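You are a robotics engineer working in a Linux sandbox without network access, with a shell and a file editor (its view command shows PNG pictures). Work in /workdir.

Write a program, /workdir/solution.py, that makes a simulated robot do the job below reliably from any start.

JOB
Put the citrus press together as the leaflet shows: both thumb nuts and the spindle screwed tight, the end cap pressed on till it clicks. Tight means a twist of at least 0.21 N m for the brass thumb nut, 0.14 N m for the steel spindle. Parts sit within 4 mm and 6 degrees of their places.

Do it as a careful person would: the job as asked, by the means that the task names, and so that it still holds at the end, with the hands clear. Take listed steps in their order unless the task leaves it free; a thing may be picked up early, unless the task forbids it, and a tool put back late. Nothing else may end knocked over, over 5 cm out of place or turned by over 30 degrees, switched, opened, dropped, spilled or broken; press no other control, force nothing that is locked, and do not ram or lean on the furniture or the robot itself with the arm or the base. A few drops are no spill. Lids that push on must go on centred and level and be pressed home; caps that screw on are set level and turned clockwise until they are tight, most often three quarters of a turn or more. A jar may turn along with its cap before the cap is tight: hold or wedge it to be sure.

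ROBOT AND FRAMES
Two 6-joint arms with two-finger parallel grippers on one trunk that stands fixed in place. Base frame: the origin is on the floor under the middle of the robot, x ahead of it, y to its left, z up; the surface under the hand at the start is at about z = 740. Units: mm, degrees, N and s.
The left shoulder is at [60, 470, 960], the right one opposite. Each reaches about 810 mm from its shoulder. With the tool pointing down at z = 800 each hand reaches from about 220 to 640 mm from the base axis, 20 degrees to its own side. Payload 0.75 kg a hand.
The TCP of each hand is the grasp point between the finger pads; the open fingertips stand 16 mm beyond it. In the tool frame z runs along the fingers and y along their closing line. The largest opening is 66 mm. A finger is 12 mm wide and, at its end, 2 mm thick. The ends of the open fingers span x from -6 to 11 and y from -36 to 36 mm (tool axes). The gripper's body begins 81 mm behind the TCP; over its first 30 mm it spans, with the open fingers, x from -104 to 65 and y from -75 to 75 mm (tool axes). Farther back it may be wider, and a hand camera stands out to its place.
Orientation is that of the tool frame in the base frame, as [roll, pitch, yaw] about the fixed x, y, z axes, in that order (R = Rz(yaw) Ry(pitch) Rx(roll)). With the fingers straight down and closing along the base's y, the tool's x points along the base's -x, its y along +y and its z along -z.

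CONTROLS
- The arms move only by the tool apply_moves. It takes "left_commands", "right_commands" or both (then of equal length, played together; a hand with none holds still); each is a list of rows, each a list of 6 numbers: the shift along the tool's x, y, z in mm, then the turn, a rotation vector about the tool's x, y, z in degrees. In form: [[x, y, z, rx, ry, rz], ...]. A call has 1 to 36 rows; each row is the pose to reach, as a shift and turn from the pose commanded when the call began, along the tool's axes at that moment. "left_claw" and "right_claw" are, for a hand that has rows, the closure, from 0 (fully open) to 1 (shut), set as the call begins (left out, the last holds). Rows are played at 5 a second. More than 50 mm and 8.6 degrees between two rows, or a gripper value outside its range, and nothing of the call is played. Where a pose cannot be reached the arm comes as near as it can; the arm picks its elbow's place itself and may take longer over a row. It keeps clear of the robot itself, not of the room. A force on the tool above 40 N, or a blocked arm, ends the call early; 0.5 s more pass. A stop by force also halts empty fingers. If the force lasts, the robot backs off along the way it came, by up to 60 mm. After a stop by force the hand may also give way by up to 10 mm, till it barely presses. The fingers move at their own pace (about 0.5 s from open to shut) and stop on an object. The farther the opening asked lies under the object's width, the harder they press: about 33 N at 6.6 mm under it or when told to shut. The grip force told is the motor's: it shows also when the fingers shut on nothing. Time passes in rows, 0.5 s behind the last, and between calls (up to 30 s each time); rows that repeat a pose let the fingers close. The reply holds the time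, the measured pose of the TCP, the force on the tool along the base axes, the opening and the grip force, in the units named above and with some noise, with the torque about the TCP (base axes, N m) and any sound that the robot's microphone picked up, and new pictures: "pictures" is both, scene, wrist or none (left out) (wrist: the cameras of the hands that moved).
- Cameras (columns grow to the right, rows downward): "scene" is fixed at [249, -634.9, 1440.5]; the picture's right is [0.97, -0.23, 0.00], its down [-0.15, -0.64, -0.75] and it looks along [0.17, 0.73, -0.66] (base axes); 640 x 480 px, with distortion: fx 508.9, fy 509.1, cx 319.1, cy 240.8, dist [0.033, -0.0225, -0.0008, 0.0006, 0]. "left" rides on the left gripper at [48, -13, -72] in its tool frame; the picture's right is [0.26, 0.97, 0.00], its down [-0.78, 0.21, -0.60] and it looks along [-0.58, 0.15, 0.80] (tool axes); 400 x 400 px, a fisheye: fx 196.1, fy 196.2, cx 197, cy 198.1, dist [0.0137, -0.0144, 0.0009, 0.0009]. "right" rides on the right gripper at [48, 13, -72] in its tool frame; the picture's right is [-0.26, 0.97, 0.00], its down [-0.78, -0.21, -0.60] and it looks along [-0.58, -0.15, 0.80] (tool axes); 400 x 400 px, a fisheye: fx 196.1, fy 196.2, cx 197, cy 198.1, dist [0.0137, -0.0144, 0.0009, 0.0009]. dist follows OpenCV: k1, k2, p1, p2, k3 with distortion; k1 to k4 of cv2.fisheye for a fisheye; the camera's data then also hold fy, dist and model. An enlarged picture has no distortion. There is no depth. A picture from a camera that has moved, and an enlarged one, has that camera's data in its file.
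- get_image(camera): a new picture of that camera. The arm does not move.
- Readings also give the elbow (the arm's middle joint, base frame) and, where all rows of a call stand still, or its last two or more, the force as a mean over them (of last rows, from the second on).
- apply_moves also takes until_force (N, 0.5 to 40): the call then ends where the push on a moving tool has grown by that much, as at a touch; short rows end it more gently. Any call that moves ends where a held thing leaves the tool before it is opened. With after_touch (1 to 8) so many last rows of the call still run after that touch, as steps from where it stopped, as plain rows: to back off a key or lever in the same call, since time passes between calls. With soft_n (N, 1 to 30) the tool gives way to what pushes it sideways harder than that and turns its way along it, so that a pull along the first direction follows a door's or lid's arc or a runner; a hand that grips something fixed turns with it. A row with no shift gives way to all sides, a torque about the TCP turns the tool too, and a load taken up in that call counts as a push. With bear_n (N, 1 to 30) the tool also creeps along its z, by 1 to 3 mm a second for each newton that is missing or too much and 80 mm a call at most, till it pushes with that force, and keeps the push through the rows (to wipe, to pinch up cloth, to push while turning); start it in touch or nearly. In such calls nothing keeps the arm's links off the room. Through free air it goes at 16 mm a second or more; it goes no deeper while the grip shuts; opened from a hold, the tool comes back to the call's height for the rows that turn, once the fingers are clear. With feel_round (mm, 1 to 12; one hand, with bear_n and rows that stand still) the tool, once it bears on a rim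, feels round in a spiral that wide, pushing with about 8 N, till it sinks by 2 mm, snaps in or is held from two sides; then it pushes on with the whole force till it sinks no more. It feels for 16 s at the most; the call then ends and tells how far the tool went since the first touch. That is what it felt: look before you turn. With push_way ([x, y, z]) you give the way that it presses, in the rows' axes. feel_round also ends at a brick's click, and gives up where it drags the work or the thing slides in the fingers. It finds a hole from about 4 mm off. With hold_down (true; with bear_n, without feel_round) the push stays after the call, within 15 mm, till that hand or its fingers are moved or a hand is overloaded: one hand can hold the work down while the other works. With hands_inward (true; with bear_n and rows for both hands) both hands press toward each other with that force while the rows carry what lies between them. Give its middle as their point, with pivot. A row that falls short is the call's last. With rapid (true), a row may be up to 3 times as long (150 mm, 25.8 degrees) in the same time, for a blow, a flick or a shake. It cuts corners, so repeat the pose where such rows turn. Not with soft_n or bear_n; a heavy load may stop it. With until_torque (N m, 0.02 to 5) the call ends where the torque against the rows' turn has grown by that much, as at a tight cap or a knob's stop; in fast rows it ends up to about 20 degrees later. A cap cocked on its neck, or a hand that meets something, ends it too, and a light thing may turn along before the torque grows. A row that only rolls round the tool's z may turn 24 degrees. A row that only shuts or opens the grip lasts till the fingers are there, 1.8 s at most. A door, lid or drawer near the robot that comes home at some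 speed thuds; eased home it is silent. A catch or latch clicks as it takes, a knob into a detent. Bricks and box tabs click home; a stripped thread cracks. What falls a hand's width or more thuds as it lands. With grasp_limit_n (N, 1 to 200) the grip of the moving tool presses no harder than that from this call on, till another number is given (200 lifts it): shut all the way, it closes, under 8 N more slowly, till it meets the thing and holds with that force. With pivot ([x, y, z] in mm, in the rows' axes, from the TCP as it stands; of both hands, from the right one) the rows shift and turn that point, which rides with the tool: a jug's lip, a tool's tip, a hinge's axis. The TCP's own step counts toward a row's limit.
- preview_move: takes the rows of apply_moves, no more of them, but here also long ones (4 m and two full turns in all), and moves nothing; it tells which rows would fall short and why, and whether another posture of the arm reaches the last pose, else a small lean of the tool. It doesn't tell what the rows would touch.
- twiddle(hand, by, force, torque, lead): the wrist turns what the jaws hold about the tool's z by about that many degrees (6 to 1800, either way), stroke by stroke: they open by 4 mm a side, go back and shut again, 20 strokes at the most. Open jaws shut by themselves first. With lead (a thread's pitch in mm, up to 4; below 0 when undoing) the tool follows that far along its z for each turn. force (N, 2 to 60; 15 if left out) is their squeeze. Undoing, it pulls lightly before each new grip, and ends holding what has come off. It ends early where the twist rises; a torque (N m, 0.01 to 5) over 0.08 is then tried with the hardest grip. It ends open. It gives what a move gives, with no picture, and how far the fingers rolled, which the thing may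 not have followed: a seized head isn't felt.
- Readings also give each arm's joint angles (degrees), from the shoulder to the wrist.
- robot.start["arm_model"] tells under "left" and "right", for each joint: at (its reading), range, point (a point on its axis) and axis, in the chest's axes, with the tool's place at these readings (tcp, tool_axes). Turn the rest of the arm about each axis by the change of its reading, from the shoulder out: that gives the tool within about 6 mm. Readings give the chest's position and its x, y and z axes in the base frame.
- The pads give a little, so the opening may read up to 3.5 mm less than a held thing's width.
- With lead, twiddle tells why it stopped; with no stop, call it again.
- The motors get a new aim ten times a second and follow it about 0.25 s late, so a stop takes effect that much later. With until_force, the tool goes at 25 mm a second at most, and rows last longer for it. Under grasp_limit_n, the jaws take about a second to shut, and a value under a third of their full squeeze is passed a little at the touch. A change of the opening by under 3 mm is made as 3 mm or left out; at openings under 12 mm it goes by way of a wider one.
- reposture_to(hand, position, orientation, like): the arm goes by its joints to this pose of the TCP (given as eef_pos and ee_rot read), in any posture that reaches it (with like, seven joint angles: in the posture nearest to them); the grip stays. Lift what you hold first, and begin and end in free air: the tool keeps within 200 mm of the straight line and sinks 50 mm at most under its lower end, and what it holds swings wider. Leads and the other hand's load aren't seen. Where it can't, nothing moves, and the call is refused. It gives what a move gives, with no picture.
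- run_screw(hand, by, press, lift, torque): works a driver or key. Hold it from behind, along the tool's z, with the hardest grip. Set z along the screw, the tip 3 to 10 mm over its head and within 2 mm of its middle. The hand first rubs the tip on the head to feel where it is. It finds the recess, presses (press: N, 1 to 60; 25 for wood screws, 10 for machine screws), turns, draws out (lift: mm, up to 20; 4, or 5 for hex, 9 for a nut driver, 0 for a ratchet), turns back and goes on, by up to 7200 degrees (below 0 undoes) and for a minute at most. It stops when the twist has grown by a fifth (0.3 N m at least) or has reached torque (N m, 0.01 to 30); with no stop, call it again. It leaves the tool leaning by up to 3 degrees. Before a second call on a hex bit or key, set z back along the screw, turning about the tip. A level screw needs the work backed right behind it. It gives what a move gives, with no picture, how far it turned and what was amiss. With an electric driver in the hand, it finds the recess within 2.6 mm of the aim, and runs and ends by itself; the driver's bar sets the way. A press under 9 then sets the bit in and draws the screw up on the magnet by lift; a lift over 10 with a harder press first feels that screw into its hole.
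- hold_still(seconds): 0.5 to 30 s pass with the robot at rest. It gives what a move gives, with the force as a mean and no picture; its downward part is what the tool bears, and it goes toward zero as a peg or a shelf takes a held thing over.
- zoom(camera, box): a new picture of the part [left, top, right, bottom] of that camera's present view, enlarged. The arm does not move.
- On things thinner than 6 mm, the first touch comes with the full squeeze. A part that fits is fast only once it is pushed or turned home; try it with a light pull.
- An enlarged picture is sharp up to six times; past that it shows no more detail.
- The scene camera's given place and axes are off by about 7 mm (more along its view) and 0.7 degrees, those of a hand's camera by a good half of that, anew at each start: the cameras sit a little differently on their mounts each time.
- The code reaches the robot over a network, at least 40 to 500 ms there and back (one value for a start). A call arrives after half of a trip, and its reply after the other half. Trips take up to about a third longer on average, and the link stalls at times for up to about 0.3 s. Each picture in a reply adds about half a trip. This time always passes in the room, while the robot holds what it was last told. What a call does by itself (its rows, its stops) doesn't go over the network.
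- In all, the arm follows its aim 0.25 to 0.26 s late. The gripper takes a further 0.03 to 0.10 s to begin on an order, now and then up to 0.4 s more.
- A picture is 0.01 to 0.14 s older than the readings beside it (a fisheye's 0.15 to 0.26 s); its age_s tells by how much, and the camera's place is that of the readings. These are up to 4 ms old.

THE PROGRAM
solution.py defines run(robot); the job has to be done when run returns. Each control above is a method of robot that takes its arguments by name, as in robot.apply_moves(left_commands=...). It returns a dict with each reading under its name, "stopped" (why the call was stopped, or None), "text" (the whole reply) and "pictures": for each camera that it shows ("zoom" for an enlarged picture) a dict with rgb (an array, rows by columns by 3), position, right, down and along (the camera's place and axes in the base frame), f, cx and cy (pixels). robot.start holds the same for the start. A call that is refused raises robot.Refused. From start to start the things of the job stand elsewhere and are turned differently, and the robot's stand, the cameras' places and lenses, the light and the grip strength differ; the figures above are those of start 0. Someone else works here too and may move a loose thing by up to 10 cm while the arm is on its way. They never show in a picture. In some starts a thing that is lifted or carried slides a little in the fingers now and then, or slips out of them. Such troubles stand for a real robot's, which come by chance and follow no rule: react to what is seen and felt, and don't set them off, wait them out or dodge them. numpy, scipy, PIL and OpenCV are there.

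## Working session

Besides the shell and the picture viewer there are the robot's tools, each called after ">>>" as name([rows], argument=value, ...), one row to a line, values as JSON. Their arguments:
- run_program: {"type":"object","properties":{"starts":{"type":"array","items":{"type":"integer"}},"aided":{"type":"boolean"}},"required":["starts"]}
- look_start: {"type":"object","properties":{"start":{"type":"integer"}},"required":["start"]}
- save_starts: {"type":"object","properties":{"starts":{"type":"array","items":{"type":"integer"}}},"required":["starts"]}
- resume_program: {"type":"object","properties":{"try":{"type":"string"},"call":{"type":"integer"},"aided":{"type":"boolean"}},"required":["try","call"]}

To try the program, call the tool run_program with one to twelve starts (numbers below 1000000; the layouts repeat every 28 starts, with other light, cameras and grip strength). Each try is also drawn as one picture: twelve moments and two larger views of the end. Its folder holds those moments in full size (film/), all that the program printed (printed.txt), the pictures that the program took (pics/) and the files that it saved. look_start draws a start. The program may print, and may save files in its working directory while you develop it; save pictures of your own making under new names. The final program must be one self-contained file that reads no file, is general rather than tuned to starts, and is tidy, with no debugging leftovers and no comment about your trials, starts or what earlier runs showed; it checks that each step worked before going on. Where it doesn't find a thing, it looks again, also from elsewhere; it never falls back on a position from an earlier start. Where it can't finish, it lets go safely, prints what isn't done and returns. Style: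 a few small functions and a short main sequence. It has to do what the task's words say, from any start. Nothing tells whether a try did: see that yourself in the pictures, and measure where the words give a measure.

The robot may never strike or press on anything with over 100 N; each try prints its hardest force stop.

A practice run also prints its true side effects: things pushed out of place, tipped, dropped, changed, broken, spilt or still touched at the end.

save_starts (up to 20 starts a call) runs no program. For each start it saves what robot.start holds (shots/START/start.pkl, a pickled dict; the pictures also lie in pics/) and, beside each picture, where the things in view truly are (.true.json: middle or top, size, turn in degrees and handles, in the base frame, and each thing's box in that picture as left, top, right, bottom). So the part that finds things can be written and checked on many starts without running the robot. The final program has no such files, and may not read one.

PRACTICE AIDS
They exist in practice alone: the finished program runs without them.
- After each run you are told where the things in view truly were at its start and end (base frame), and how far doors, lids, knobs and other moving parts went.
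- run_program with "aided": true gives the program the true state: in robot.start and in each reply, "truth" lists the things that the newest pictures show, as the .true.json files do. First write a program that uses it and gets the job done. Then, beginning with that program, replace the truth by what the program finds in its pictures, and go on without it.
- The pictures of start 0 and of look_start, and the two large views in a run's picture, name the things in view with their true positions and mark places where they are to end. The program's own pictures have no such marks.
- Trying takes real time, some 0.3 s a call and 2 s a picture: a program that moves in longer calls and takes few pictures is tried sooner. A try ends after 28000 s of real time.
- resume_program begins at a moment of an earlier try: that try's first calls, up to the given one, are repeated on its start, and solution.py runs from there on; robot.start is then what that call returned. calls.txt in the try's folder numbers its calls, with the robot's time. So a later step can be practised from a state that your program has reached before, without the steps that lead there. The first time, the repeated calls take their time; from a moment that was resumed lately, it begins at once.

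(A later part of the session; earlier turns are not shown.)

```bash
cd /workdir && cat src/k_survey.py src/l_grasps.py src/m_skills.py
```

```text
# ---------------------------------------------------------------- getting to know the table

# Where the left hand looks from; the right hand's places are their mirror images.
OUTLOOKS = [((380, 120, 1090), -20, 5), ((540, 110, 1070), -35, 25), ((570, 330, 1090), -10, 15), ((340, 330, 1120), 0, 0)]
BASE_LOOKS = [((330, 130, 1070), 80), ((380, 260, 1050), 170), ((450, 300, 1060), -70)]
TILE = 200


def tiles(arm, area):
    """Views of those squares of the area that lie well before the arm's camera."""
    counts = np.ceil(np.ptp(area, axis=0) / TILE).astype(int)
    half, views = np.ptp(area, axis=0) / counts / 2, []
    eye, ahead = Camera(arm).pose[:3, 3], Camera(arm).pose[:3, 2] + arm.pose[:3, 2]
    for middle in grid(*[np.linspace(a + h, b - h, n) for (a, b), h, n in zip(area.T, half, counts)], [TABLE]):
        if angle(middle - eye, ahead) < 40 and norm(middle - eye) < 580:
            views.append(arm.zoom(middle + grid(*[(-h - 15, h + 15) for h in half], (0, 50))))
    return [view for view in views if view]


def lock_on(arm):
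    """Finds the base with a camera whose own pose is still off by some degrees, and ties the two together."""
    world = arm.world
    for _, _, T in candidates([BASE], tiles(arm, WHOLE_TABLE), WHOLE_TABLE, [])[:3]:
        view = arm.zoom(carry(T, 1.1 * np.vstack(BASE.outlines)))
        expected = view and inv(view.camera.pose) @ T
        seen = view and fit(view, BASE, expected, about_point(spread(12, 4), inv(expected)) + spread(4, 2), [], 30)
        if seen and seen.found > 0.66 and seen.count > 250:
            if world.base is None:
                world.base = Thing(BASE)
                world.settle(world.base, T, 30, 10)
            half_turn = about("z", 180 * (world.base.pose[:3, 0] @ T[:3, 0] < 0))
            weight = transfer(half_turn) @ seen.weight @ transfer(half_turn)
            world.belief.measure(view.camera, world.base, seen.pose @ half_turn, weight)
            return True
    return False


def find_base(world):
    """Looks with both cameras where the base is."""
    for arm in world.arms:
        if not world.refine(arm.zoom(world.base.middle + 150 * BALL), world.base, 0.58, 30):
            world.settle(world.base, world.base.pose, 30, 20)
            lock_on(arm)


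def calibrate(arm):
    """Looks at the base from all round, which shows how far the arm's joints are off."""
    world, mirror = arm.world, np.array([1, arm.side, 1])
    locked, unused = lock_on(arm), []
    for place, spin in BASE_LOOKS:
        travel(arm, facing(arm, place * mirror, world.base.middle if world.base else MIDDLE, [spin * arm.side]))
        locked = locked or lock_on(arm)
        if locked:
            view = arm.zoom(world.base.middle + 130 * BALL)
            unused += [] if world.refine(view, world.base, 0.64, 20) else [view]
    if not locked or sum(not world.refine(view, world.base, 0.6, 20) for view in unused) > 1:
        raise Trouble("the base was not found")


def overview(arm):
    """Views of the arm's side of the table from above, from somewhat other places each time."""
    world, views = arm.world, []
    aside = about("z", 137 * world.rounds)[:3, 0] * 35 * bool(world.rounds)
    for place, yaw, tilt in OUTLOOKS:
        T = leaning((place + aside) * [1, arm.side, 1], yaw * arm.side, tilt)
        with contextlib.suppress(Trouble):
            travel(arm, postures(arm.side, T)[0])
        world.refine(arm.zoom(world.base.middle + 130 * BALL), world.base, 0.6, 4)
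        views += tiles(arm, WHOLE_TABLE)
    arm.wood = wood_tint([view.image for view in views])
    stand_by(arm)
    return views


def missing(world):
    kinds = [thing.kind for thing in world.things]
    return [kind for kind in LOOSE for _ in range(kind.count - kinds.count(kind))]


def search(world, views, area):
    """Adds to the known things those missing ones that the views show in the area."""
    for odd, enough in ((False, 1.25), (True, 1.05), (True, 0.95)):
        for merit, kind, T in candidates(dict.fromkeys(missing(world)), views, area, world.things, odd):
            if merit > enough and kind in missing(world) and not clashes(kind, T, world.things):
                thing = Thing(kind)
                world.settle(thing, T)
                for view in best_views(views, thing.middle, 3):
                    world.refine(view, thing)


def survey(world):
    for arm in world.arms:
        arm.follow(sweep(arm.side, [arm.joints, arm.joints - [0, 12, 0, 0, 0, 0]]))
    for arm in world.arms:
        stand_by(arm)
    views = []
    for arm in world.arms:
        calibrate(arm)
        views += overview(arm)
    search(world, views, WHOLE_TABLE)
    x, y, _ = np.vstack([carry(thing.pose, thing.kind.skin) for thing in world.things]).T
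    world.tabletop = Hull(grid((x.min(), LEAFLET - 10), (y.min(), y.max())))


def look_round(world):
    """Checks that the loose things still are where they were, and searches for those that are not."""
    world.rounds += 1
    views = [view for arm in world.arms for view in overview(arm)]
    for thing in world.loose():
        world.settle(thing, thing.pose, 1, 1)
        if sum(bool(world.refine(view, thing, 0.5)) for view in best_views(views, thing.middle, 5)) < 2:
            world.lose(thing)
    search(world, views, WHOLE_TABLE)


# ---------------------------------------------------------------- choosing a grasp

# A way to hold a part: its width there, how far down the fingers may reach, the tilts of the tool, how
# far from the middle, by how much more the tool tilts on its way out of the press, and the tool's spins.
Grip = namedtuple("Grip", "width low tilts off swing spins", defaults=[0, 0, (0, 180)])
GRIPS = {DISH: [Grip(58, 6.5, (0, 25, 35, 45)), Grip(58, 6.5, (45,), swing=30)],
         BEAKER: [Grip(56, 46, (0, 25, 35, 50, 60)), Grip(56, 46, (50,), swing=28)],
         SLEEVE: [Grip(22, 60, (0, 35, 55, 62))],
         BRACKET: [Grip(58, 1.5, (0, 10, 25, 35, 44))],
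         CONE: [Grip(58, 21, (0, 25, 35, 45, 60))],
         SIEVE: [Grip(54, 8.5, (0, 25, 35, 45))],
         REAMER: [Grip(36, 7.5, (0, 25, 35, 45))],
         SPRING: [Grip(19.6, 36, (0, 35, 55))],
         PLATE: [Grip(56, 1.5, (0, 25, 35, 44))],
         BRIDGE: [Grip(30, 2.5, (0, 25, 35, 44))],
         NUT: [Grip(29.4, 6, (0, 25, 38, 48))],
         SPINDLE: [Grip(26, 29, (0, 25, 40, 55, 70, 90, 125, 140)), Grip(15.5, 25.5, (90,), 12, spins=(90, -90))],
         WHEEL: [Grip(54.8, 2, (0, 25, 35, 45))],
         CAP: [Grip(20, 2.5, (0, 25, 35, 48)), Grip(20, 6, (37,))],
         BASE: [Grip(9, 46, (66, 72), -22), Grip(9, 60, (66,), -22)]}
HOVER = 90

Visit = namedtuple("Visit", "cost frame above")
Move = namedtuple("Move", "cost thing arm hold pick place")


class Hold:
    """The tool's pose on a part."""

    def __init__(self, grip, tilt, spin):
        T = leaning((-grip.off, 0, 0), 0, tilt, spin) @ inv(PAD if tilt else shift(z=PAD[2, 3]))
        tips = np.vstack([finger(sign, grip.width).corners[:4] for sign in (1, -1)])
        self.pose = shift(z=grip.low - carry(T, tips)[:, 2].min()) @ T
        self.width, self.opening, self.tilt = grip.width, np.clip(grip.width + 16, 36, OPEN), tilt
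        self.swing, self.cost = grip.swing, min(tilt, 60) / 30 + grip.off / 50 + grip.swing / 60


HOLDS = {kind: [Hold(grip, tilt, spin) for grip in grips for tilt in grip.tilts for spin in grip.spins if tilt or not spin]
         for kind, grips in GRIPS.items()}


def turns_of(kind, T):
    """The frames that leave a part at T as it is."""
    start = 0 if kind.symmetry or abs(T[2, 2]) > 0.998 else heading(T[2])
    return [T @ about("z", start + turn) for turn in range(0, 360, kind.symmetry or 15)]


def best_visit(room, frames, hold, rise):
    """Of the part's frames, the one on which the hand can best come straight down by rise."""
    side, error, options, best = room.arm.side, room.arm.joints - room.arm.command, [], None
    for frame in frames:
        T = frame @ hold.pose
        for q in postures(side, T) if T[2, 2] < -0.3 else ():
            top = shift(z=rise) @ T @ about("y", hold.swing * np.sign(T[2, 0]) * (rise > HOVER))
            path = ease(q - error) > 0 and straight(side, q, top, 25)
            worst = min(map(ease, np.array([q] + path) - error)) if path else 0
            if worst > 0.3:
                options.append((2 * ramp(worst, 30, 0) ** 2 + norm(q[3:]) / 300 + 3 * abs(T[2, 1]), frame, [q] + path))
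    for cost, frame, path in sorted(options, key=first):
        if best and cost > best.cost:
            break
        crowding = 0
        for q in path:
            gaps = room.gaps(q, hold.opening)
            crowding = max(crowding, (ramp(gaps, 14, 0) ** 2).sum() + 100 * (gaps.min() < 0))
            if crowding > 100:
                break
        if crowding < 100 and (best is None or cost + crowding / 2 < best.cost):
            best = Visit(cost + crowding / 2, frame, path[-1])
    return best


def visits(world, thing, T, supposed=()):
    """For a thing supposed at T: a function that gives an arm's best visit with a hold, or None."""
    room, frames = functools.cache(lambda arm: Room(arm, {**dict(supposed), thing: T})), turns_of(thing.kind, T)
    in_press = clearance(T[:2, 3], BASE, world.base.pose) < 0
    rise = max(TABLE + TIP + 25 - T[2, 3], 35) if in_press else HOVER
    return functools.cache(lambda arm, hold: best_visit(room(arm), frames, hold, rise))


def best_move(world, thing, picks, places):
    moves = [Move(hold.cost + pick.cost + place.cost + 0.7 * world.failed.count((arm, hold)), thing, arm, hold, pick, place)
             for arm in world.arms for hold in HOLDS[thing.kind]
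             if (place := places(arm, hold)) and (pick := picks(arm, hold))]
    return min(moves, key=lambda move: move.cost, default=None)


def spots(world, thing, kept_free=()):
    """Free poses for a thing on the table, outside the outlines to be kept free; the handiest first."""
    kind, axes = thing.kind, [np.arange(a, b, CELL) for a, b in WHOLE_TABLE.T]
    cells, places = grid(*axes), grid(np.arange(240, 690, 15.0), np.arange(-450, 460, 15.0))
    room = np.min([clearance(cells, other.kind, other.pose) - 15 * (other.kind is BASE)
                   for other in world.things if other is not thing] + [hull.beyond(cells) for hull in kept_free], 0)
    room = np.where(world.tabletop.beyond(cells) < 0, room, 0).reshape(len(axes[0]), -1)
    reaches = [norm(places - shoulder(side)[:2], axis=1) for side in (1, np.sign(thing.middle[1] + 1e-6))]
    awkward, rest, options = sum(ramp(far, 480, 780) ** 2 + ramp(far, 330, 200) for far in reaches), kind.rests[kind is SPINDLE], []
    for yaw in np.arange(0, kind.symmetry or 1, 15) if rest[2, 2] > 0.99 else np.arange(0, 360, 45):
        under = (places[:, None] + carry(about("z", yaw) @ rest, kind.skin[::5])[:, :2] - WHOLE_TABLE[0]) / CELL
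        free = room[tuple(np.clip(under.round().astype(int), 0, np.subtract(room.shape, 1)).T)].min(0)
        merit = np.where(free > 12, ramp(free, 0, 60) - awkward, -np.inf)
        while np.isfinite(merit.max()):
            options.append((merit.max(), shift(*places[merit.argmax()], TABLE) @ about("z", yaw) @ rest))
            merit[norm(places - places[merit.argmax()], axis=1) < 40] = -np.inf
    return [T for _, T in sorted(options, key=first, reverse=True)]


def move_aside(world, thing, free):
    """A move that takes a thing to one of the first of these spots, if there is one."""
    here = visits(world, thing, thing.pose)
    moves = (best_move(world, thing, here, visits(world, thing, spot)) for spot in itertools.islice(free, 40))
    return next(filter(None, moves), None) if best_move(world, thing, here, here) else None


def next_move(world, things, goal):
    """The move that takes one of the things to goal; else one to a spot from where it can get there;
    else one that makes room. Tells whether it is the first of these."""
    ends = [(thing, visits(world, thing, thing.pose), visits(world, thing, goal)) for thing in things]
    if direct := [move for end in ends if (move := best_move(world, *end))]:
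        return min(direct, key=first), True
    relays = []
    for thing, here, there in ends:
        for spot in spots(world, thing)[:40] if best_move(world, thing, here, here) else ():
            between = visits(world, thing, spot)
            second = len(relays) < 3 and best_move(world, thing, between, there)
            if move := second and best_move(world, thing, here, between):
                relays.append((move.cost + second.cost, move))
    if relays:
        return min(relays, key=first)[1], False
    thing, here, _ = ends[0]
    crowded = goal if best_move(world, thing, here, here) else thing.pose
    near = sorted(set(world.loose()) - {thing}, key=lambda other: norm(other.middle - crowded[:3, 3]))
    for k, other in enumerate(near[:5], 1):
        freed = visits(world, thing, crowded, dict.fromkeys(near[:k]))
        free = (T for T in spots(world, other) if norm((T - crowded)[:2, 3]) > 60 + norm(other.middle - crowded[:3, 3]))
        if move := best_move(world, thing, freed, freed) and move_aside(world, other, free):
            return move, False
    raise Trouble(f"the {thing.kind.name} cannot be got to its place")


# ---------------------------------------------------------------- taking and putting down

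def raised(T, by):
    return shift(z=by) @ T


def steer(arm, T, within=1.0, step=20):
    """Brings the tool to T, with a few corrections if need be."""
    for _ in range(5):
        miss = twist(arm.pose, T)
        if norm(miss[:3]) < within and norm(miss[3:]) < within:
            return
        arm.go(T, step=step)


def confirm(arm, thing):
    for tries in (2, 16):
        if arm.world.examine(arm, thing.middle, thing.kind.bounds.radius + 8 + tries, tries).get(thing):
            return
        arm.world.mistrust(thing)
    raise Trouble(f"the {thing.kind.name} is not where it was")


def shut(arm, thing, hold):
    arm.hold = hold
    arm.play([arm.command] * 4, grasp_limit_n=200, **{arm.name + "_claw": 1})
    if not -5 < arm.gap - hold.width < 2:
        raise Trouble(f"the fingers shut to {arm.gap} mm on the {thing.kind.name}")


def grasp(arm, thing, hold, aim):
    """Shuts the fingers on a thing, which centres it between them. Aim is the tool's intended pose on it."""
    off = twist(thing.pose @ aim, arm.pose) * [1, 0, 1, 0, 1, 0]
    shut(arm, thing, hold)
    arm.held, thing.parent, thing.local = thing, arm, inv(moved(aim, off))
    arm.world.belief.define(thing, about_point(spread((1, 0.3, 1), (1, 4, 1)), aim @ PAD))


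def approach(arm, thing, hold, visit):
    """Brings the open fingers down round a thing. Gives the tool's intended pose on it."""
    aim = inv(thing.pose) @ visit.frame @ hold.pose
    travel(arm, visit.above)
    arm.open(hold.opening)
    confirm(arm, thing)
    clear = carry(thing.pose, thing.kind.skin)[:, 2].max() + 26 - (thing.pose @ aim)[2, 3]
    clear = min(clear, arm.pose[2, 3] - (thing.pose @ aim)[2, 3])
    arm.way_out = raised(thing.pose @ aim, arm.pose[2, 3] - (thing.pose @ aim)[2, 3])
    arm.go(raised(thing.pose @ aim, clear))
    confirm(arm, thing)
    steer(arm, raised(thing.pose @ aim, clear), 2)
    steer(arm, thing.pose @ aim, 1.2, step=8)
    return aim


def lift_out(arm, first_rise=15):
    """Takes the hand straight up a little, then back the way that it came down."""
    arm.go(raised(arm.pose, first_rise), step=6)
    if arm.way_out is not None and arm.way_out[2, 3] > arm.pose[2, 3] + 5:
        arm.go(arm.way_out)


def pick(move):
    arm, thing = move.arm, move.thing
    arm.world.heard, arm.world.trying = "", (arm, move.hold)
    grasp(arm, thing, move.hold, approach(arm, thing, move.hold, move.pick))
    lift_out(arm)
    confirm(arm, thing)


def tool_for(arm, goal):
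    """The tool pose that puts the held thing at goal, turned about its axis as it is now."""
    turn, symmetry = heading((inv(goal) @ arm.held.pose)[:2, 0]), arm.held.kind.symmetry
    return goal @ about("z", round(turn / symmetry) * symmetry if symmetry else turn) @ inv(arm.held.local)


def offset(thing, goal):
    """How far the thing's underside is from goal: sideways at the worst end, in height, and its tilt."""
    T, reach = inv(goal) @ thing.pose, COLUMN * bool(thing.kind.symmetry)
    ends = carry(T, [(x * np.sign(T[0, 0]), 0, 0) for x in (-reach, reach)]) - [(-reach, 0, 0), (reach, 0, 0)]
    return norm(ends[:, :2], axis=1).max(), ends[:, 2].max(), angle(T[:3, 2], UP)


def watch(arm):
    """Looks with both cameras at the underside of the held thing, and at what lies round it."""
    world, thing = arm.world, arm.held
    ends, radius = ((-COLUMN, COLUMN), 32) if thing.kind.symmetry else ((0,), max(thing.kind.radius + 10, 30))
    for each in (arm.other, arm):
        found = [world.examine(each, carry(thing.pose, (x, 0, 5)), radius).get(thing) for x in ends]
        if False in found and True not in found:
            confirm(each, thing)


def align(arm, goal, within):
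    for _ in range(4):
        sideways, height, tilt = offset(arm.held, goal)
        if sideways < within and abs(height) < 2.5 and tilt < 1.5:
            return
        arm.go(tool_for(arm, goal), step=12)


def let_go(arm):
    """Opens the fingers and takes them out."""
    arm.held = None
    arm.open(arm.hold.opening)
    lift_out(arm, 25)


def put_down(arm, visit):
    """Carries the held thing to a spot on the table."""
    thing, spot = arm.held, visit.frame
    travel(arm, visit.above)
    confirm(arm, thing)
    arm.go(tool_for(arm, raised(spot, 12)))
    confirm(arm, thing)
    steer(arm, tool_for(arm, raised(spot, 6)), 2, step=8)
    arm.go(tool_for(arm, raised(spot, -3)), step=3, touching=True)
    arm.world.settle(thing, spot, 3, 3)
    let_go(arm)
    confirm(arm, thing)
    stand_by(arm)


def set_down(move):
    pick(move)
    put_down(move.arm, move.place)
```

```bash
cd /workdir && cat src/n_tow.py src/o_fitting.py src/p_screwing.py src/q_main.py
```

```text
# ---------------------------------------------------------------- bringing the base within reach
# The nuts and the spindle are turned with the left hand upright over them. Where the base stands
# too far off for that, the hand pulls it nearer by one column, and it trails behind.

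STATION = np.array([380.0, 90.0])
STRIDE, FARTHEST = 10, 45  # in mm, and in strides
STRIDES = 10  # in one pull; in longer ones the column creeps out of the fingers


def within_reach(T, spare=0):
    far = norm(carry(T, grid((-COLUMN, 0, COLUMN), [0], [0]))[:, :2] - shoulder(1)[:2], axis=1)
    return (far + spare < [535, 510, 535]).all()


def trailed(T, x, way):
    """The base's pose after a short pull on the column at x."""
    turn = np.degrees(x * way @ T[:3, 1] / (COLUMN ** 2 + 76 ** 2))
    return shift(*way) @ T @ shift(x) @ about("z", turn) @ shift(-x)


class Pull:
    """A straight pull on one column that brings the base within reach."""

    def __init__(self, world, x, way):
        self.world, self.x, self.way, self.trail = world, x, way, [world.base.pose]
        while not within_reach(self.trail[-1], 12) and len(self.trail) < FARTHEST:
            self.trail.append(trailed(self.trail[-1], x, STRIDE * way))
        self.outlines = [Hull(carry(T, BASE.outlines[0])[:, :2]) for T in self.trail]
        self.arm, self.hand, self.hold, self.visit = None, [], None, None

    def nearest(self, thing, T, strides=FARTHEST):
        """How near the base comes to a thing at T, less what is allowed for its straying."""
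        points = carry(T, thing.kind.skin[::3])[:, :2]
        gaps = [outline.beyond(points).min() for outline in self.outlines[:strides + 2]]
        return min(gap - min(10 + k, 22, gaps[0] - 3 + k / 2) for k, gap in enumerate(gaps))

    def cost(self):
        hit = [thing.kind for thing in self.world.things if thing.kind is not BASE and self.nearest(thing, thing.pose) < 0]
        overhang = self.world.tabletop.beyond(self.outlines[-1].corners).max()
        if RACK in hit or overhang > 25 or not within_reach(self.trail[-1]):
            return np.inf
        return sum(3 if kind.symmetry else 1 for kind in hit) + len(self.trail) / 20 + norm(self.trail[-1][:2, 3] - STATION) / 120

    def find_grasp(self, arm):
        """Chooses how this hand takes the column, were the loose things out of the way."""
        base, gone, self.arm = self.world.base, dict.fromkeys(self.world.loose()), arm
        frames = [base.pose @ shift(self.x) @ about("z", turn) for turn in range(0, 360, 15)]
        frames = [frame for frame in frames if angle(frame[:3, 0], -self.way) < (50 if arm.side > 0 else 120)]
        options = [(visit.cost + hold.cost, hold, visit) for hold in HOLDS[BASE]
                   if (visit := best_visit(Room(arm, gone), frames, hold, TIP - 15))]
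        for strides, (_, self.hold, self.visit) in itertools.product((FARTHEST, STRIDES), sorted(options, key=first)):
            T, trail = self.visit.frame @ self.hold.pose, self.trail[1:strides + 1]
            down = straight(arm.side, self.visit.above, T)
            along = down and straight(arm.side, down[-1], shift(*self.way * STRIDE * (len(trail) - 0.1)) @ T, STRIDE)
            if along and all(Room(arm, {**gone, base: T}).gaps(q, self.hold.opening).min() > 0 for q, T in zip(along, trail)):
                self.hand = down[-6:] + along
                return True
        return False

    def blocked_by(self, thing, T, strides=FARTHEST):
        room = Room(self.arm, {**dict.fromkeys(self.world.things), thing: T})
        return self.nearest(thing, T, strides) < 0 or any(
            room.gaps(q, self.hold.opening).min() < 3 for q in self.hand[:strides + 7])

    def cuts_off(self, thing, T):
        """Whether the base, at the end of its way, keeps both hands from a thing at T."""
        world = self.world
        there = visits(world, thing, T, {**dict.fromkeys(world.loose()), world.base: self.trail[-1]})
        return not any(there(arm, hold) for arm in world.arms for hold in HOLDS[thing.kind])

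    def set_aside(self, thing, strides=FARTHEST):
        """A move that takes a thing out of the way of so many strides, if there is one."""
        free = (T for T in spots(self.world, thing, self.outlines[:strides + 2:3])
                if not self.blocked_by(thing, T, strides) and not self.cuts_off(thing, T))
        return move_aside(self.world, thing, free)

    def clearing(self):
        """The move that has to come before the pull, if any; and whether things are left that block
        its first strides, or that it cuts off."""
        things = sorted(self.world.loose(), key=lambda thing: (not thing.kind.symmetry, -thing.middle[2]))
        blockers = [thing for thing in things if self.blocked_by(thing, thing.pose)]
        urgent = [thing for thing in blockers if self.blocked_by(thing, thing.pose, STRIDES)]
        rescues = [self.set_aside(thing) for thing in things if thing not in blockers and self.cuts_off(thing, thing.pose)]
        moves = itertools.chain(map(self.set_aside, blockers), (self.set_aside(thing, STRIDES) for thing in urgent), rescues)
        move = next(filter(None, moves), None)
        return move, urgent and not move, not all(rescues)


def choose_pull(world):
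    """The best pull, and the move that has to come before it, if any."""
    home = heading(shoulder(1) - world.base.middle)
    pulls = [Pull(world, x, about("z", home + turn)[:3, 0]) for x in (-COLUMN, COLUMN) for turn in range(-40, 66, 7)]
    pulls, makeshift = sorted(((pull.cost(), pull) for pull in pulls), key=first), None
    for arm, (cost, pull) in itertools.product(world.arms, pulls):
        if cost < np.inf and pull.find_grasp(arm):
            move, blocked, cuts_off = pull.clearing()
            if not blocked and not cuts_off:
                return pull, move
            makeshift = makeshift or not blocked and (copy.copy(pull), move)
    if not makeshift:
        raise Trouble("the base cannot be pulled within reach")
    return makeshift


def strain(arm, T):
    """Commands the tool to T from the command that stands, whatever holds it back."""
    goal = arm.commands_for(min(postures(arm.side, T), key=lambda q: norm(q - arm.joints))).mean(0)
    arm.play(sweep(arm.side, [arm.command, (arm.command + goal) / 2, goal]))


def tow(pull):
    """Pulls the base some way, and looks where it has got to."""
    world, arm = pull.world, pull.arm
    base, T, strides = world.base, world.base.pose, min(len(pull.trail) - 1, STRIDES)
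    approach(arm, base, pull.hold, pull.visit)
    shut(arm, base, pull.hold)
    start, lead, out = arm.pose, 5 * pull.way, arm.way_out
    try:
        for far in STRIDE * np.minimum(np.arange(1.5, strides + 4, 1.5), strides + 0.5):
            before, aim = arm.pose, shift(*pull.way * far) @ start
            strain(arm, shift(*lead) @ aim)
            lead = np.clip(lead + (aim - arm.pose)[:3, 3] * [0.7, 0.7, 0], -70, 70)
            T = trailed(T, pull.x, (arm.pose - before)[:3, 3] * [0.88, 0.88, 0])
            arm.way_out = shift(*(arm.pose - start)[:2, 3]) @ out
        strain(arm, arm.pose)
    finally:
        world.settle(base, T, 6, 8)
    let_go(arm)
    stand_by(arm)
    find_base(world)


def bring_base_near(world):
    for _ in range(24):
        if within_reach(world.base.pose):
            return
        pull, move = choose_pull(world)
        if move:
            set_down(move)
        else:
            tow(pull)
    raise Trouble("the base did not come within reach")


# ---------------------------------------------------------------- fitting the parts

# A part's place in the press: how far toward a column, the height of its underside, the heights at
# which it may catch on its way down, and how far it slides by itself where the hand cannot follow.
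Place = namedtuple("Place", "kind x seat gates slide", defaults=[0])
DOWN_A_COLUMN = (TIP, 206.5)


def frame_at(world, place, height):
    return world.base.pose @ shift(place.x, 0, height)


def fetch(world, place, height):
    """Gets the part into a hand, above its place. Gives that arm."""
    for _ in range(6):
        things = [thing for thing in world.loose() if thing.kind is place.kind]
        if not things:
            raise Trouble(f"the {place.kind.name} was not found")
        move, final = next_move(world, things, frame_at(world, place, height))
        if final:
            pick(move)
            travel(move.arm, move.place.above)
            watch(move.arm)
            return move.arm
        set_down(move)
    raise Trouble(f"the {place.kind.name} did not get to its place")


def wiggle(arm, goal, radius):
    """Rubs the held thing round in a spiral, out and in again."""
    turns = np.arange(1, 25)
    radii = radius * np.minimum(np.minimum(turns / 12, 1), (24 - turns) / 3)
    arm.go(*[tool_for(arm, goal @ shift(r * np.cos(a), r * np.sin(a)) @ about("z", r * np.sin(0.37 * a)))
             for r, a in zip(radii, turns * np.pi / 4)], step=8, touching=True)


def pass_gate(arm, place, gate):
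    """Lowers the held thing past a height where it may catch."""
    thing, at = arm.held, functools.partial(frame_at, arm.world, place)
    threaded, deep = gate != place.gates[0], max(gate - 7, place.seat - 2)
    arm.go(tool_for(arm, at(gate + 7)), step=12, touching=threaded)
    for attempt in range(4):
        watch(arm)
        align(arm, at(gate + 4), 1)
        arm.go(tool_for(arm, at(deep)), step=3, touching=True)
        if offset(thing, at(gate))[1] > -2.5:
            wiggle(arm, at(deep), 2 + attempt / 2)
        watch(arm)
        sideways, height, _ = offset(thing, at(gate))
        if sideways < 4 and height < -2.5:
            return
        arm.go(tool_for(arm, at(gate + 7)), step=3, touching=True)
    raise Trouble(f"the {thing.kind.name} does not go in")


def inspect(world, thing, place):
    """Checks with both cameras that a part sits in its place."""
    for tries in (2, 16):
        world.mistrust(thing)
        found = [world.examine(arm, thing.middle, thing.kind.bounds.radius + 12, tries).get(thing) for arm in world.arms]
        sideways, height, tilt = offset(thing, frame_at(world, place, place.seat))
        if any(found) and sideways < 3.5 and abs(height) < 3 and tilt < 5:
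            return
    world.belief.attach(thing, world.table, spread(1, 1))
    raise Trouble(f"the {thing.kind.name} does not sit in its place")


def release(arm, place):
    """Leaves the held part in the press, and checks how it sits."""
    world, thing = arm.world, arm.held
    world.belief.attach(thing, world.base, spread(1, 1.5))
    thing.local = raised(thing.local, -place.slide)
    let_go(arm)
    stand_by(arm)
    inspect(world, thing, place)
    return thing


def fitted(world, place):
    """The part that is in this place, if there is one."""
    return next((thing for thing in world.things if thing.kind is place.kind and thing.parent is world.base
                 and abs(thing.local[0, 3] - place.x) < 20), None)


def put_in(world, place):
    """Fetches a part and lowers it into its place."""
    lowest = place.seat + place.slide
    arm = fetch(world, place, lowest)
    for gate in place.gates:
        pass_gate(arm, place, gate)
    if offset(arm.held, frame_at(world, place, lowest))[1] > 12:
        arm.go(tool_for(arm, frame_at(world, place, lowest + 6)), step=12, touching=True, until_force=20)
    arm.go(tool_for(arm, frame_at(world, place, lowest - 3 * (not place.slide))), step=3, touching=True)
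    watch(arm)
    return release(arm, place)


# ---------------------------------------------------------------- screwing and pressing

Thread = namedtuple("Thread", "pitch end torque")  # end is the height at which the part is screwed home
ROLL = 155  # how far the hand rolls to either side in a stroke
FREE_TWIST = 0.04  # what the wrist's own friction adds to the twist that is read
UPRIGHT = {NUT: Hold(Grip(29.4, 6.5, ()), 0, 0), SPINDLE: Hold(Grip(26, 33, ()), 0, 0), CAP: Hold(Grip(0, 17, ()), 0, 0)}


def height_of(world, thing):
    """Looks how high a part stands in the press now, and whether the press has crept."""
    world.belief.loosen(world.base, spread((0.7, 0.7, 0), (0, 0, 0.4)))
    world.belief.loosen(thing, spread((0.2, 0.2, 1), 0.7))
    found = [world.examine(arm, thing.middle, thing.kind.bounds.radius + 15, 4).get(thing) for arm in world.arms]
    if not any(found):
        confirm(world.arms[1], thing)
    return thing.local[2, 3]


def upright_over(arm, place, height):
    """The tool's pose on a part that stands straight at that height, rolled as the tool is now."""
    T = frame_at(arm.world, place, height) @ arm.hold.pose
    return T @ about("z", twist(T, arm.pose)[5])


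def come_over(world, thing, place):
    """Brings the left hand, upright and open, just above a part in the press."""
    arm, hold = world.arms[0], UPRIGHT[place.kind]
    visit = visits(world, thing, frame_at(world, place, thing.local[2, 3] + 5))(arm, hold)
    if visit is None:
        raise Trouble(f"the hand cannot get over the {thing.kind.name}")
    travel(arm, visit.above)
    arm.hold = hold
    arm.open(hold.opening)
    steer(arm, upright_over(arm, place, height_of(world, thing) + 14), 1.5)
    return arm


def roll(arm, by, gap, wait=4, **options):
    """Sets the fingers, waits so many rows, and rolls the hand. Gives the twist that is left on it."""
    turns = np.r_[np.zeros(wait), np.linspace(0, by, int(abs(by) / 22) + 2)[1:], by, by]
    rows = {arm.name + "_commands": [[0, 0, 0, 0, 0, float(turn)] for turn in turns], arm.name + "_claw": 1 - gap / OPEN}
    reply = arm.act("apply_moves", arm.command + [0, 0, 0, 0, 0, by], **rows, **options)
    if reply["stopped"]:
        raise Trouble(reply["stopped"])
    return reply[arm.name + "_ft_torque"][2] - FREE_TWIST


def nip_up(arm, torque):
    """Turns on in small steps with the whole grip. Gives the twist that was reached."""
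    twists = [roll(arm, 2, 0, 6, grasp_limit_n=200)]
    while len(twists) < 25 and max(twists) < 1.45 * torque:
        twists.append(roll(arm, 2 if twists[-1] > 0.5 * torque else 4, 0, 0))
    return max(twists)


def screw_on(world, place, thread):
    """Puts a part on its thread, screws it down stroke by stroke with a light grip, then tight."""
    thing = fitted(world, place) or put_in(world, place)
    arm, snug = come_over(world, thing, place), False
    for _ in range(20):
        roll(arm, -ROLL - arm.command[5], arm.hold.opening)
        height = height_of(world, thing)
        steer(arm, upright_over(arm, place, height), 1.2, step=8)
        if snug and height < thread.end + 1.5 and nip_up(arm, thread.torque) > thread.torque + 0.02:
            let_go(arm)
            stand_by(arm)
            return inspect(world, thing, place._replace(seat=thread.end))
        snug = roll(arm, ROLL - arm.command[5], 0, grasp_limit_n=15) > 0.05 or height < thread.end + 0.5
        thing.local = raised(thing.local, -min(thread.pitch * ROLL / 180, max(height - thread.end, 0)))
    raise Trouble(f"the {thing.kind.name} does not get tight")


def press_on(world, place):
    """Puts a part in its place and pushes on it with the shut fingertips, ever harder, till it clicks."""
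    thing = fitted(world, place) or put_in(world, place)
    arm = come_over(world, thing, place)
    arm.open(0)
    steer(arm, upright_over(arm, place, height_of(world, thing) + 3), 1, 6)
    for push in (12, 18, 24, 30):
        arm.act("apply_moves", left_commands=[[0] * 6] * 12, bear_n=push)
        if clicked := "snap" in world.heard or "click" in world.heard:
            break
    arm.act("apply_moves", left_commands=[[0, 0, -back, 0, 0, 0] for back in range(6, 40 + push, 6)])
    arm.open(OPEN)
    stand_by(arm)
    inspect(world, thing, place)
    if not clicked:
        raise Trouble(f"the {thing.kind.name} did not click")


# ---------------------------------------------------------------- the job

STEPS = [(put_in, Place(DISH, 0, 15, (20,))),
         (put_in, Place(BEAKER, 0, 18, (29,))),
         (put_in, Place(SLEEVE, -COLUMN, 20, DOWN_A_COLUMN)),
         (put_in, Place(SLEEVE, COLUMN, 20, DOWN_A_COLUMN)),
         (put_in, Place(BRACKET, 0, 105, DOWN_A_COLUMN, 50)),
         (put_in, Place(CONE, 0, 93.5, (108,))),
         (put_in, Place(SIEVE, 0, 115.5, (122.5,))),
         (put_in, Place(REAMER, 0, 125.5, (131.5,))),
         (put_in, Place(SPRING, -COLUMN, 113, DOWN_A_COLUMN)),
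         (put_in, Place(SPRING, COLUMN, 113, DOWN_A_COLUMN)),
         (put_in, Place(PLATE, 0, 168, DOWN_A_COLUMN)),
         (put_in, Place(BRIDGE, 0, 206.8, (TIP,))),
         (screw_on, Place(NUT, -COLUMN, 229.2, (TIP + 1,)), Thread(1.25, 221.2, 0.21)),
         (screw_on, Place(NUT, COLUMN, 229.2, (TIP + 1,)), Thread(1.25, 221.2, 0.21)),
         (screw_on, Place(SPINDLE, 0, 203, (221,)), Thread(1.5, 193.8, 0.14)),
         (put_in, Place(WHEEL, 0, 237.2, (260.7,))),
         (press_on, Place(CAP, 0, 250.2, (260.7,)))]

TRIES = 7


def get_clear(arm):
    """After trouble: takes the hand out of where it is, and puts down what it still holds."""
    world, thing = arm.world, arm.held
    if thing and arm.gap < arm.hold.width / 2:
        world.lose(thing)
        thing = arm.held = None
    if not thing and arm.hold:
        arm.open(arm.hold.opening)
    if arm.way_out is None or norm(twist(arm.pose, arm.way_out)) > 10:
        with contextlib.suppress(Trouble):
            lift_out(arm)
    if thing:
        options = (visits(world, thing, spot)(arm, arm.hold) for spot in spots(world, thing)[:60])
        if (visit := next(filter(None, options), None)) is None:
            raise Trouble(f"there is no place to put the {thing.kind.name} down")
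        put_down(arm, visit)
    stand_by(arm)


def persist(world, task, *arguments):
    """Does a task; after trouble it clears the hands, looks round and tries again."""
    for attempt in range(TRIES):
        try:
            if attempt:
                for arm in world.arms:
                    get_clear(arm)
                find_base(world)
                look_round(world)
            return task(world, *arguments)
        except Trouble as trouble:
            print("Trouble:", trouble)
            world.failed.append(world.trying)
    raise Trouble("too many tries")


def run(robot):
    world, left = World(robot), list(STEPS)
    try:
        survey(world)
        persist(world, bring_base_near)
        while left:
            persist(world, *left[0])
            del left[0]
        print("The press is put together.")
    except Trouble as trouble:
        print(f"Given up ({trouble}). Not done:", ", ".join(place.kind.name for _, place, *_ in left))
```

```bash
cd /workdir && cat dev/dbg.py dev/trace.py dev/show.py dev/r5.py dev/ed.py sm.py; ls dev
```

```text
import pickle,time,os,sys,base64,zlib,traceback
np.set_printoptions(precision=2,suppress=True,linewidth=200)
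DBG={'t':0,'n':0,'truth':[],'log':[],'pics':True,'t0':time.time()}
def say(*a):
    with open('dbg.txt','a') as f: print('%6.1f #%d'%(DBG['t'],DBG['n']),*a,file=f)
_call=World.call
def call(self,control,**k):
    before=[(a.command.copy(),a.reading.copy()) for a in self.arms]
    r=_call(self,control,**k);DBG['n']+=1;DBG['t']=r['time_s'];DBG['r']=r
    DBG['log'].append((control,k,before,{x:y for x,y in r.items() if x not in('pictures','truth')},DBG['n']))
    if r['stopped']: say(control,'STOPPED',r['stopped'])
    if r.get('heard'): say('HEARD',r['heard'])
    return r
World.call=call
_zoom=Arm.zoom
def zoom(self,points):
    v=_zoom(self,points)
    if v: DBG['n']+=1;v.n=DBG['n'];DBG['view']=v
    return v
Arm.zoom=zoom
_fit=fit
def fit(*a):
    s=_fit(*a);DBG['seen']=s;return s
_refine=World.refine
def refine(self,view,thing,*a,**k):
    ok=_refine(self,view,thing,*a,**k);s=DBG['seen']
    note=s and '%s%s %.2f n%d s%.1f'%('' if ok else 'X ',thing.kind.name.split()[-1],s.found,s.count,s.surprise)
    if s and 'notes' in DBG: DBG['notes'].append(note)
    elif thing.kind is BASE:
        say('  cal',view.camera.arm.name[0],view.n,note)
        if DBG['pics']: cv2.imwrite('v%04d.jpg'%view.n,label(overlay(view,[thing]),'#%d'%view.n)[...,::-1])
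    return ok
World.refine=refine
_examine=World.examine
def examine(self,arm,centre,radius,tries=2):
    DBG['notes']=[];DBG['view']=None;r=_examine(self,arm,centre,radius,tries);v=DBG['view']
    say('  look',arm.name[0],'r%d'%radius,'; '.join(DBG.pop('notes')))
    if v and DBG['pics']:
        im=overlay(v,list(r),others=self.things,robot=DBG.get('robot',False));label(im,'#%d %s'%(v.n,arm.name[0]));cv2.imwrite('v%04d.jpg'%v.n,im[...,::-1],[1,92])
    return r
World.examine=examine
import types
def checkpoint(world,name,extra=None):
    m=types.ModuleType(__name__);m.__dict__.update(globals());old=sys.modules.get(__name__);sys.modules[__name__]=m
    r=world.robot;world.robot=Kept(r.start)
    pickle.dump((world,DBG['n'],extra),open('ck_%s.pkl'%name,'wb'));world.robot=r;say('CHECKPOINT',name)
class Kept:
    def __init__(s,start): s.start=start
class Unp(pickle.Unpickler):
    def find_class(s,m,n): return globals()[n] if m in('<run_path>','__main__') else super().find_class(m,n)
class Resumed:
    def __init__(s,robot,start): s.robot=robot;s.start=start
    def __getattr__(s,k): return getattr(s.robot,k)
def restore(robot,path):
    world,n,extra=Unp(open(path,'rb')).load()
    if robot: world.robot=Resumed(robot,world.robot.start)
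    DBG['n']=n;return world
Kind.__reduce__=lambda s:(kind_named,(s.name,))
def kind_named(n): return [k for k in LOOSE+[BASE] if k.name==n][0]
View.__getstate__=lambda s:{k:v for k,v in s.__dict__.items() if k not in('ridges','outlook')}
def show_things(world):
    say(' '.join('%s(%.0f,%.0f,%.0f%s)'%(t.kind.name.split()[-1][:5],*t.middle[:2],t.pose[2,3]-TABLE,',T%.0f'%angle(t.pose[:3,2],UP) if t.pose[2,2]<.999 else '') for t in world.things),'MISSING',[k.name for k in missing(world)])
def finish():
    pickle.dump(DBG['log'],open('log.pkl','wb'));say('real %.0f s cpu %.0f s'%(time.time()-DBG['t0'],time.process_time()))
_follow=Arm.follow
def follow(self,path,touching=False,**k):
    _follow(self,path,touching,**k)
    if len(path)>14 and DBG.get('moves',True): say('    follow',self.name[0],len(path),'to',path[-1].round(),'dq',(self.joints-path[-1]).round(1))
Arm.follow=follow
_go=Arm.go
def go(self,*poses,**k):
    A=self.pose;_go(self,*poses,**k)
    if DBG.get('moves',True):
        F=np.array(DBG['r'][self.name+'_ft_force'])
        say('    go',self.name[0],'by',(poses[-1][:3,3]-A[:3,3]).round(1),'err',(self.pose[:3,3]-poses[-1][:3,3]).round(1),'%.2f'%norm(twist(self.pose,poses[-1])[3:]),'F',F.round(),'T' if k.get('touching') else '')
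Arm.go=go
def guarded(f,*a):
    try: f(*a)
    except Exception: say(traceback.format_exc()[-1500:])
    finish()
def wrap(name,before=None,after=None):
    f=globals()[name]
    def g(*a,**k):
        if before: before(*a,**k)
        r=f(*a,**k)
        if after: after(r,*a,**k)
        return r
    globals()[name]=g
def rep(thing,goal,m): say(m,thing.kind.name,'offset',np.array(offset(thing,goal)),(inv(goal)@thing.pose)[:3,3])
wrap('pick',lambda m:say('PICK',m.thing.kind.name,m.arm.name,m.thing.middle[:2].round(),'->',m.place.frame[:3,3].round(),'tilt',m.hold.tilt,'cost %.1f'%m.cost),lambda r,m:say('  held gap',m.arm.gap,'in hand',twist(inv(m.hold.pose),m.thing.local@inv(about('z',heading((m.thing.local@m.hold.pose)[:2,0]))))[:3] if 0 else twist(m.hold.pose,about('z',heading(m.hold.pose[:2,1])-heading(inv(m.thing.local)[:2,1]))@inv(m.thing.local))))
wrap('tow',lambda p:say('TOW',p.x,round(heading(p.way)),len(p.trail),p.hold.tilt,'from',p.world.base.pose[:2,3],round(heading(p.world.base.pose[:2,0])),'expect',p.trail[min(len(p.trail)-1,10)][:2,3],round(heading(p.trail[min(len(p.trail)-1,10)][:2,0]))),lambda r,p:say('TOWED',p.world.base.pose[:2,3],round(heading(p.world.base.pose[:2,0]))))
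wrap('wiggle',lambda a,g,r:rep(a.held,g,' WIGGLE'),lambda _,a,g,r:rep(a.held,g,' wiggled'))
wrap('pass_gate',None,lambda _,a,p,g:rep(a.held,frame_at(a.world,p,g),' gate %g'%g))
wrap('inspect',None,lambda _,w,t,p:rep(t,frame_at(w,p,p.seat),'DONE'))
wrap('look_round',None,lambda _,w:show_things(w))
wrap('survey',None,lambda _,w:(show_things(w),checkpoint(w,'survey')))
DBG['step']=0
def _after(r,w,task,*a):
    DBG['step']+=1;checkpoint(w,(a[0].kind.name.split()[-1]+('' if not a[0].x else '+' if a[0].x>0 else '-')) if a else 'towed')
wrap('persist',None,_after)
_print=print
def print(*a,**k):
    if 'file' in k: return _print(*a,**k)
    say('PRINT',*a,[f.name for f in traceback.extract_tb(sys.exc_info()[2])if f.name not in('g','persist')][-5:] if sys.exc_info()[0] else '')
_run=run
def guarded(f,*a):
    try: f(*a)
    except Exception: say(traceback.format_exc()[-1500:])
    finish()
def run(robot): guarded(_run,robot)
_persist=persist
def once(world,task,*a):
    task(world,*a);_after(0,world,task,*a)
if 'roll' in globals():
    wrap('roll',None,lambda r,a,by,gap,*x,**k:gap or say('  ROLL %.0f twist %.2f lag %.1f'%(by,r,a.command[5]-a.reading[5]),a.gap,DBG['r']['left_grasp_force'],DBG['r']['left_ft_force']))
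    wrap('height_of',None,lambda r,w,t:say('  AT',t.local[:3,3],'tilt %.1f'%angle(t.local[:3,2],UP),'base',w.base.pose[:2,3]))
def overlay(view,things,scale=1,robot=False,others=None,col=(0,255,0),im=None):
    if im is None: im=cv2.resize(np.uint8(np.clip(view.image,0,255)),None,fx=scale,fy=scale,interpolation=cv2.INTER_CUBIC)
    C=inv(view.camera.pose)
    for t in things:
        E=view.edges_of(t.kind,C@t.pose,[o for o in (others or things) if o is not t],3)
        for a in view.project(carry(C@t.pose,E[:,:3])): im[int((a[1]+.5)*scale),int((a[0]+.5)*scale)]=col
    if robot:
        for T,h in view.robot_pieces():
            on=abs(h.heights(h.corners).T)<.01
            for i,j in itertools.combinations(range(len(h.corners)),2):
                if (on[i]&on[j]).sum()>=2:
                    P=carry(C@T,segment(h.corners[i],h.corners[j],1.)[:,:3]);u=view.project(P[P[:,2]>5])
                    for a in u[view.shows(u)]: im[int((a[1]+.5)*scale),int((a[0]+.5)*scale)]=(0,255,255)
    return im
def sheet(ims,cols,out,cell=None):
    if cell: ims=[cv2.resize(i,None,fx=cell/max(i.shape[:2]),fy=cell/max(i.shape[:2]),interpolation=cv2.INTER_AREA) if max(i.shape[:2])!=cell else i for i in ims]
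    h=max(i.shape[0] for i in ims);w=max(i.shape[1] for i in ims);R=(len(ims)+cols-1)//cols
    S=np.zeros((h*R,w*cols,3),np.uint8)
    for k,i in enumerate(ims): S[k//cols*h:k//cols*h+i.shape[0],k%cols*w:k%cols*w+i.shape[1]]=i
    cv2.imwrite(out,S[...,::-1])
def label(im,text,y=16):
    cv2.putText(im,text,(4,y),0,.5,(0,0,0),3);cv2.putText(im,text,(4,y),0,.5,(255,255,255),1);return im
TRIES=2
def probe(world,place,hs):
    arm=fetch(world,place,place.seat);at=functools.partial(frame_at,world,place)
    g=place.gates[0];arm.go(tool_for(arm,at(g+7)),step=12);watch(arm);align(arm,at(g+4),.8)
    for h in hs:
        arm.go(tool_for(arm,at(h)),step=3,touching=True);watch(arm);rep(arm.held,at(0),'PROBE %g'%h)
        if offset(arm.held,at(h))[1]>2 and offset(arm.held,at(g))[1]>-1.5: wiggle(arm,at(h),2);watch(arm);rep(arm.held,at(0),'PROBE %g'%h)
        if offset(arm.held,at(h))[1]>2: break
    thing=arm.held
    world.belief.attach(thing,world.base,spread(1,1.5));let_go(arm);stand_by(arm)
    world.belief.loosen(thing,spread(1,6));height_of(world,thing);return thing
def run(robot):
    def main():
        world=restore(robot,'/workdir/runs/023_start1/ck_spring-.pkl')
        for step in STEPS[11:12]: persist(world,*step)
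        out=[]
        persist(world,lambda w,p,h:out.append(probe(w,p,h)),Place(SPINDLE,0,214,(221,)),(217,214,211,208,205))
        tighten(world,Place(SPINDLE,0,193.7,()),1.5,.14);checkpoint(world,'spindle_tight')
        persist(world,lambda w,p,h:out.append(probe(w,p,h)),Place(WHEEL,0,237,(260.7,)),(256,250,244,238,234))
        place=Place(CAP,0,252,(260.7,))
        persist(world,lambda w,p,h:out.append(probe(w,p,h)),place,(257,254,251,248));cap=out[-1]
        arm=come_over(world,cap,place);arm.open(0);steer(arm,upright_over(arm,place,height_of(world,cap)+3),1,6)
        for n in (12,20,30):
            r=arm.act('apply_moves',left_commands=[[0]*6]*12,bear_n=n);say('BEAR',n,r['text'].replace('\n','|')[:900],[k for k in r]);height_of(world,cap)
        lift_out(arm);stand_by(arm);height_of(world,cap)
    guarded(main)
def sub(p,a,b,n=1):
    p='/workdir/src/'+p;s=open(p).read();assert a in s,(p,a);open(p,'w').write(s.replace(a,b) if n==0 else s.replace(a,b,n))
def cut(p,a,b,new):
    p='/workdir/src/'+p;s=open(p).read();i=s.index(a);j=s.index(b,i) if b else len(s);open(p,'w').write(s[:i]+new+s[j:])
import sys,re,glob
for d in sorted(sum((glob.glob(f'/workdir/runs/{a}*') for a in sys.argv[1:]),[])):
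    out=[];L=open(d+'/dbg.txt').read().split('\n')
    for l in L:
        m=re.match(r' *([\d.]+) #(\d+) +(.*)',l)
        if not m:
            if re.match(r'\w*Error|.*Trouble:',l): out.append('\n  !! '+l[:200])
            continue
        t,n,s=m.groups()
        if s.startswith('PRINT'): out.append(f'\n  {t} #{n} '+s[6:230].replace("'",'')+'\n  ')
        elif s.startswith('PICK'): w=s.split(' [')[0].split();out.append(f"{w[-2][:5]}:{w[-1][0]}{re.search(r'tilt (\d+)',s)[1]}")
        elif s.startswith('DONE'): out.append('OK')
        elif s.startswith('TOWED'): out.append('towed'+re.sub(r'\.\d*|\s+(?=\])','',s[5:]).replace('  ',' '))
        elif s.startswith('HEARD'): out.append(f'({s[6:]}#{n})')
        elif 'STOPPED' in s: out.append(f'(STOP#{n})')
        elif s.startswith('WIGGLE'): out.append('~')
        elif 'MISSING' in s and not s.endswith('[]'): out.append('MISSING'+s.split('MISSING')[1])
        elif s.startswith('real'): out.append(f'| {t} s, '+s)
    print('==',d.split('/')[-1],' '.join(out))
calib.py
dbg.py
e1.py
e2.py
e3.py
e4.py
e5.py
e6.py
ed.py
exp.py
j1.py
kin.py
lib.py
models.py
pfit.py
plot.py
r1.py
r2.py
r3.py
r4.py
r5.py
replay.py
s1.py
s2.py
s3.py
s4.py
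s5.py
s6.py
show.py
t1.py
t2.py
t3.py
t4.py
t5.py
t6.py
t7.py
trace.py
u1.py
u10.py
u2.py
u3.py
u4.py
u5.py
u6.py
u7.py
u8.py
u9.py
vis.py
x1.py
x2.py
x3.py
x4.py
x5.py
x6.py
x7.py
```

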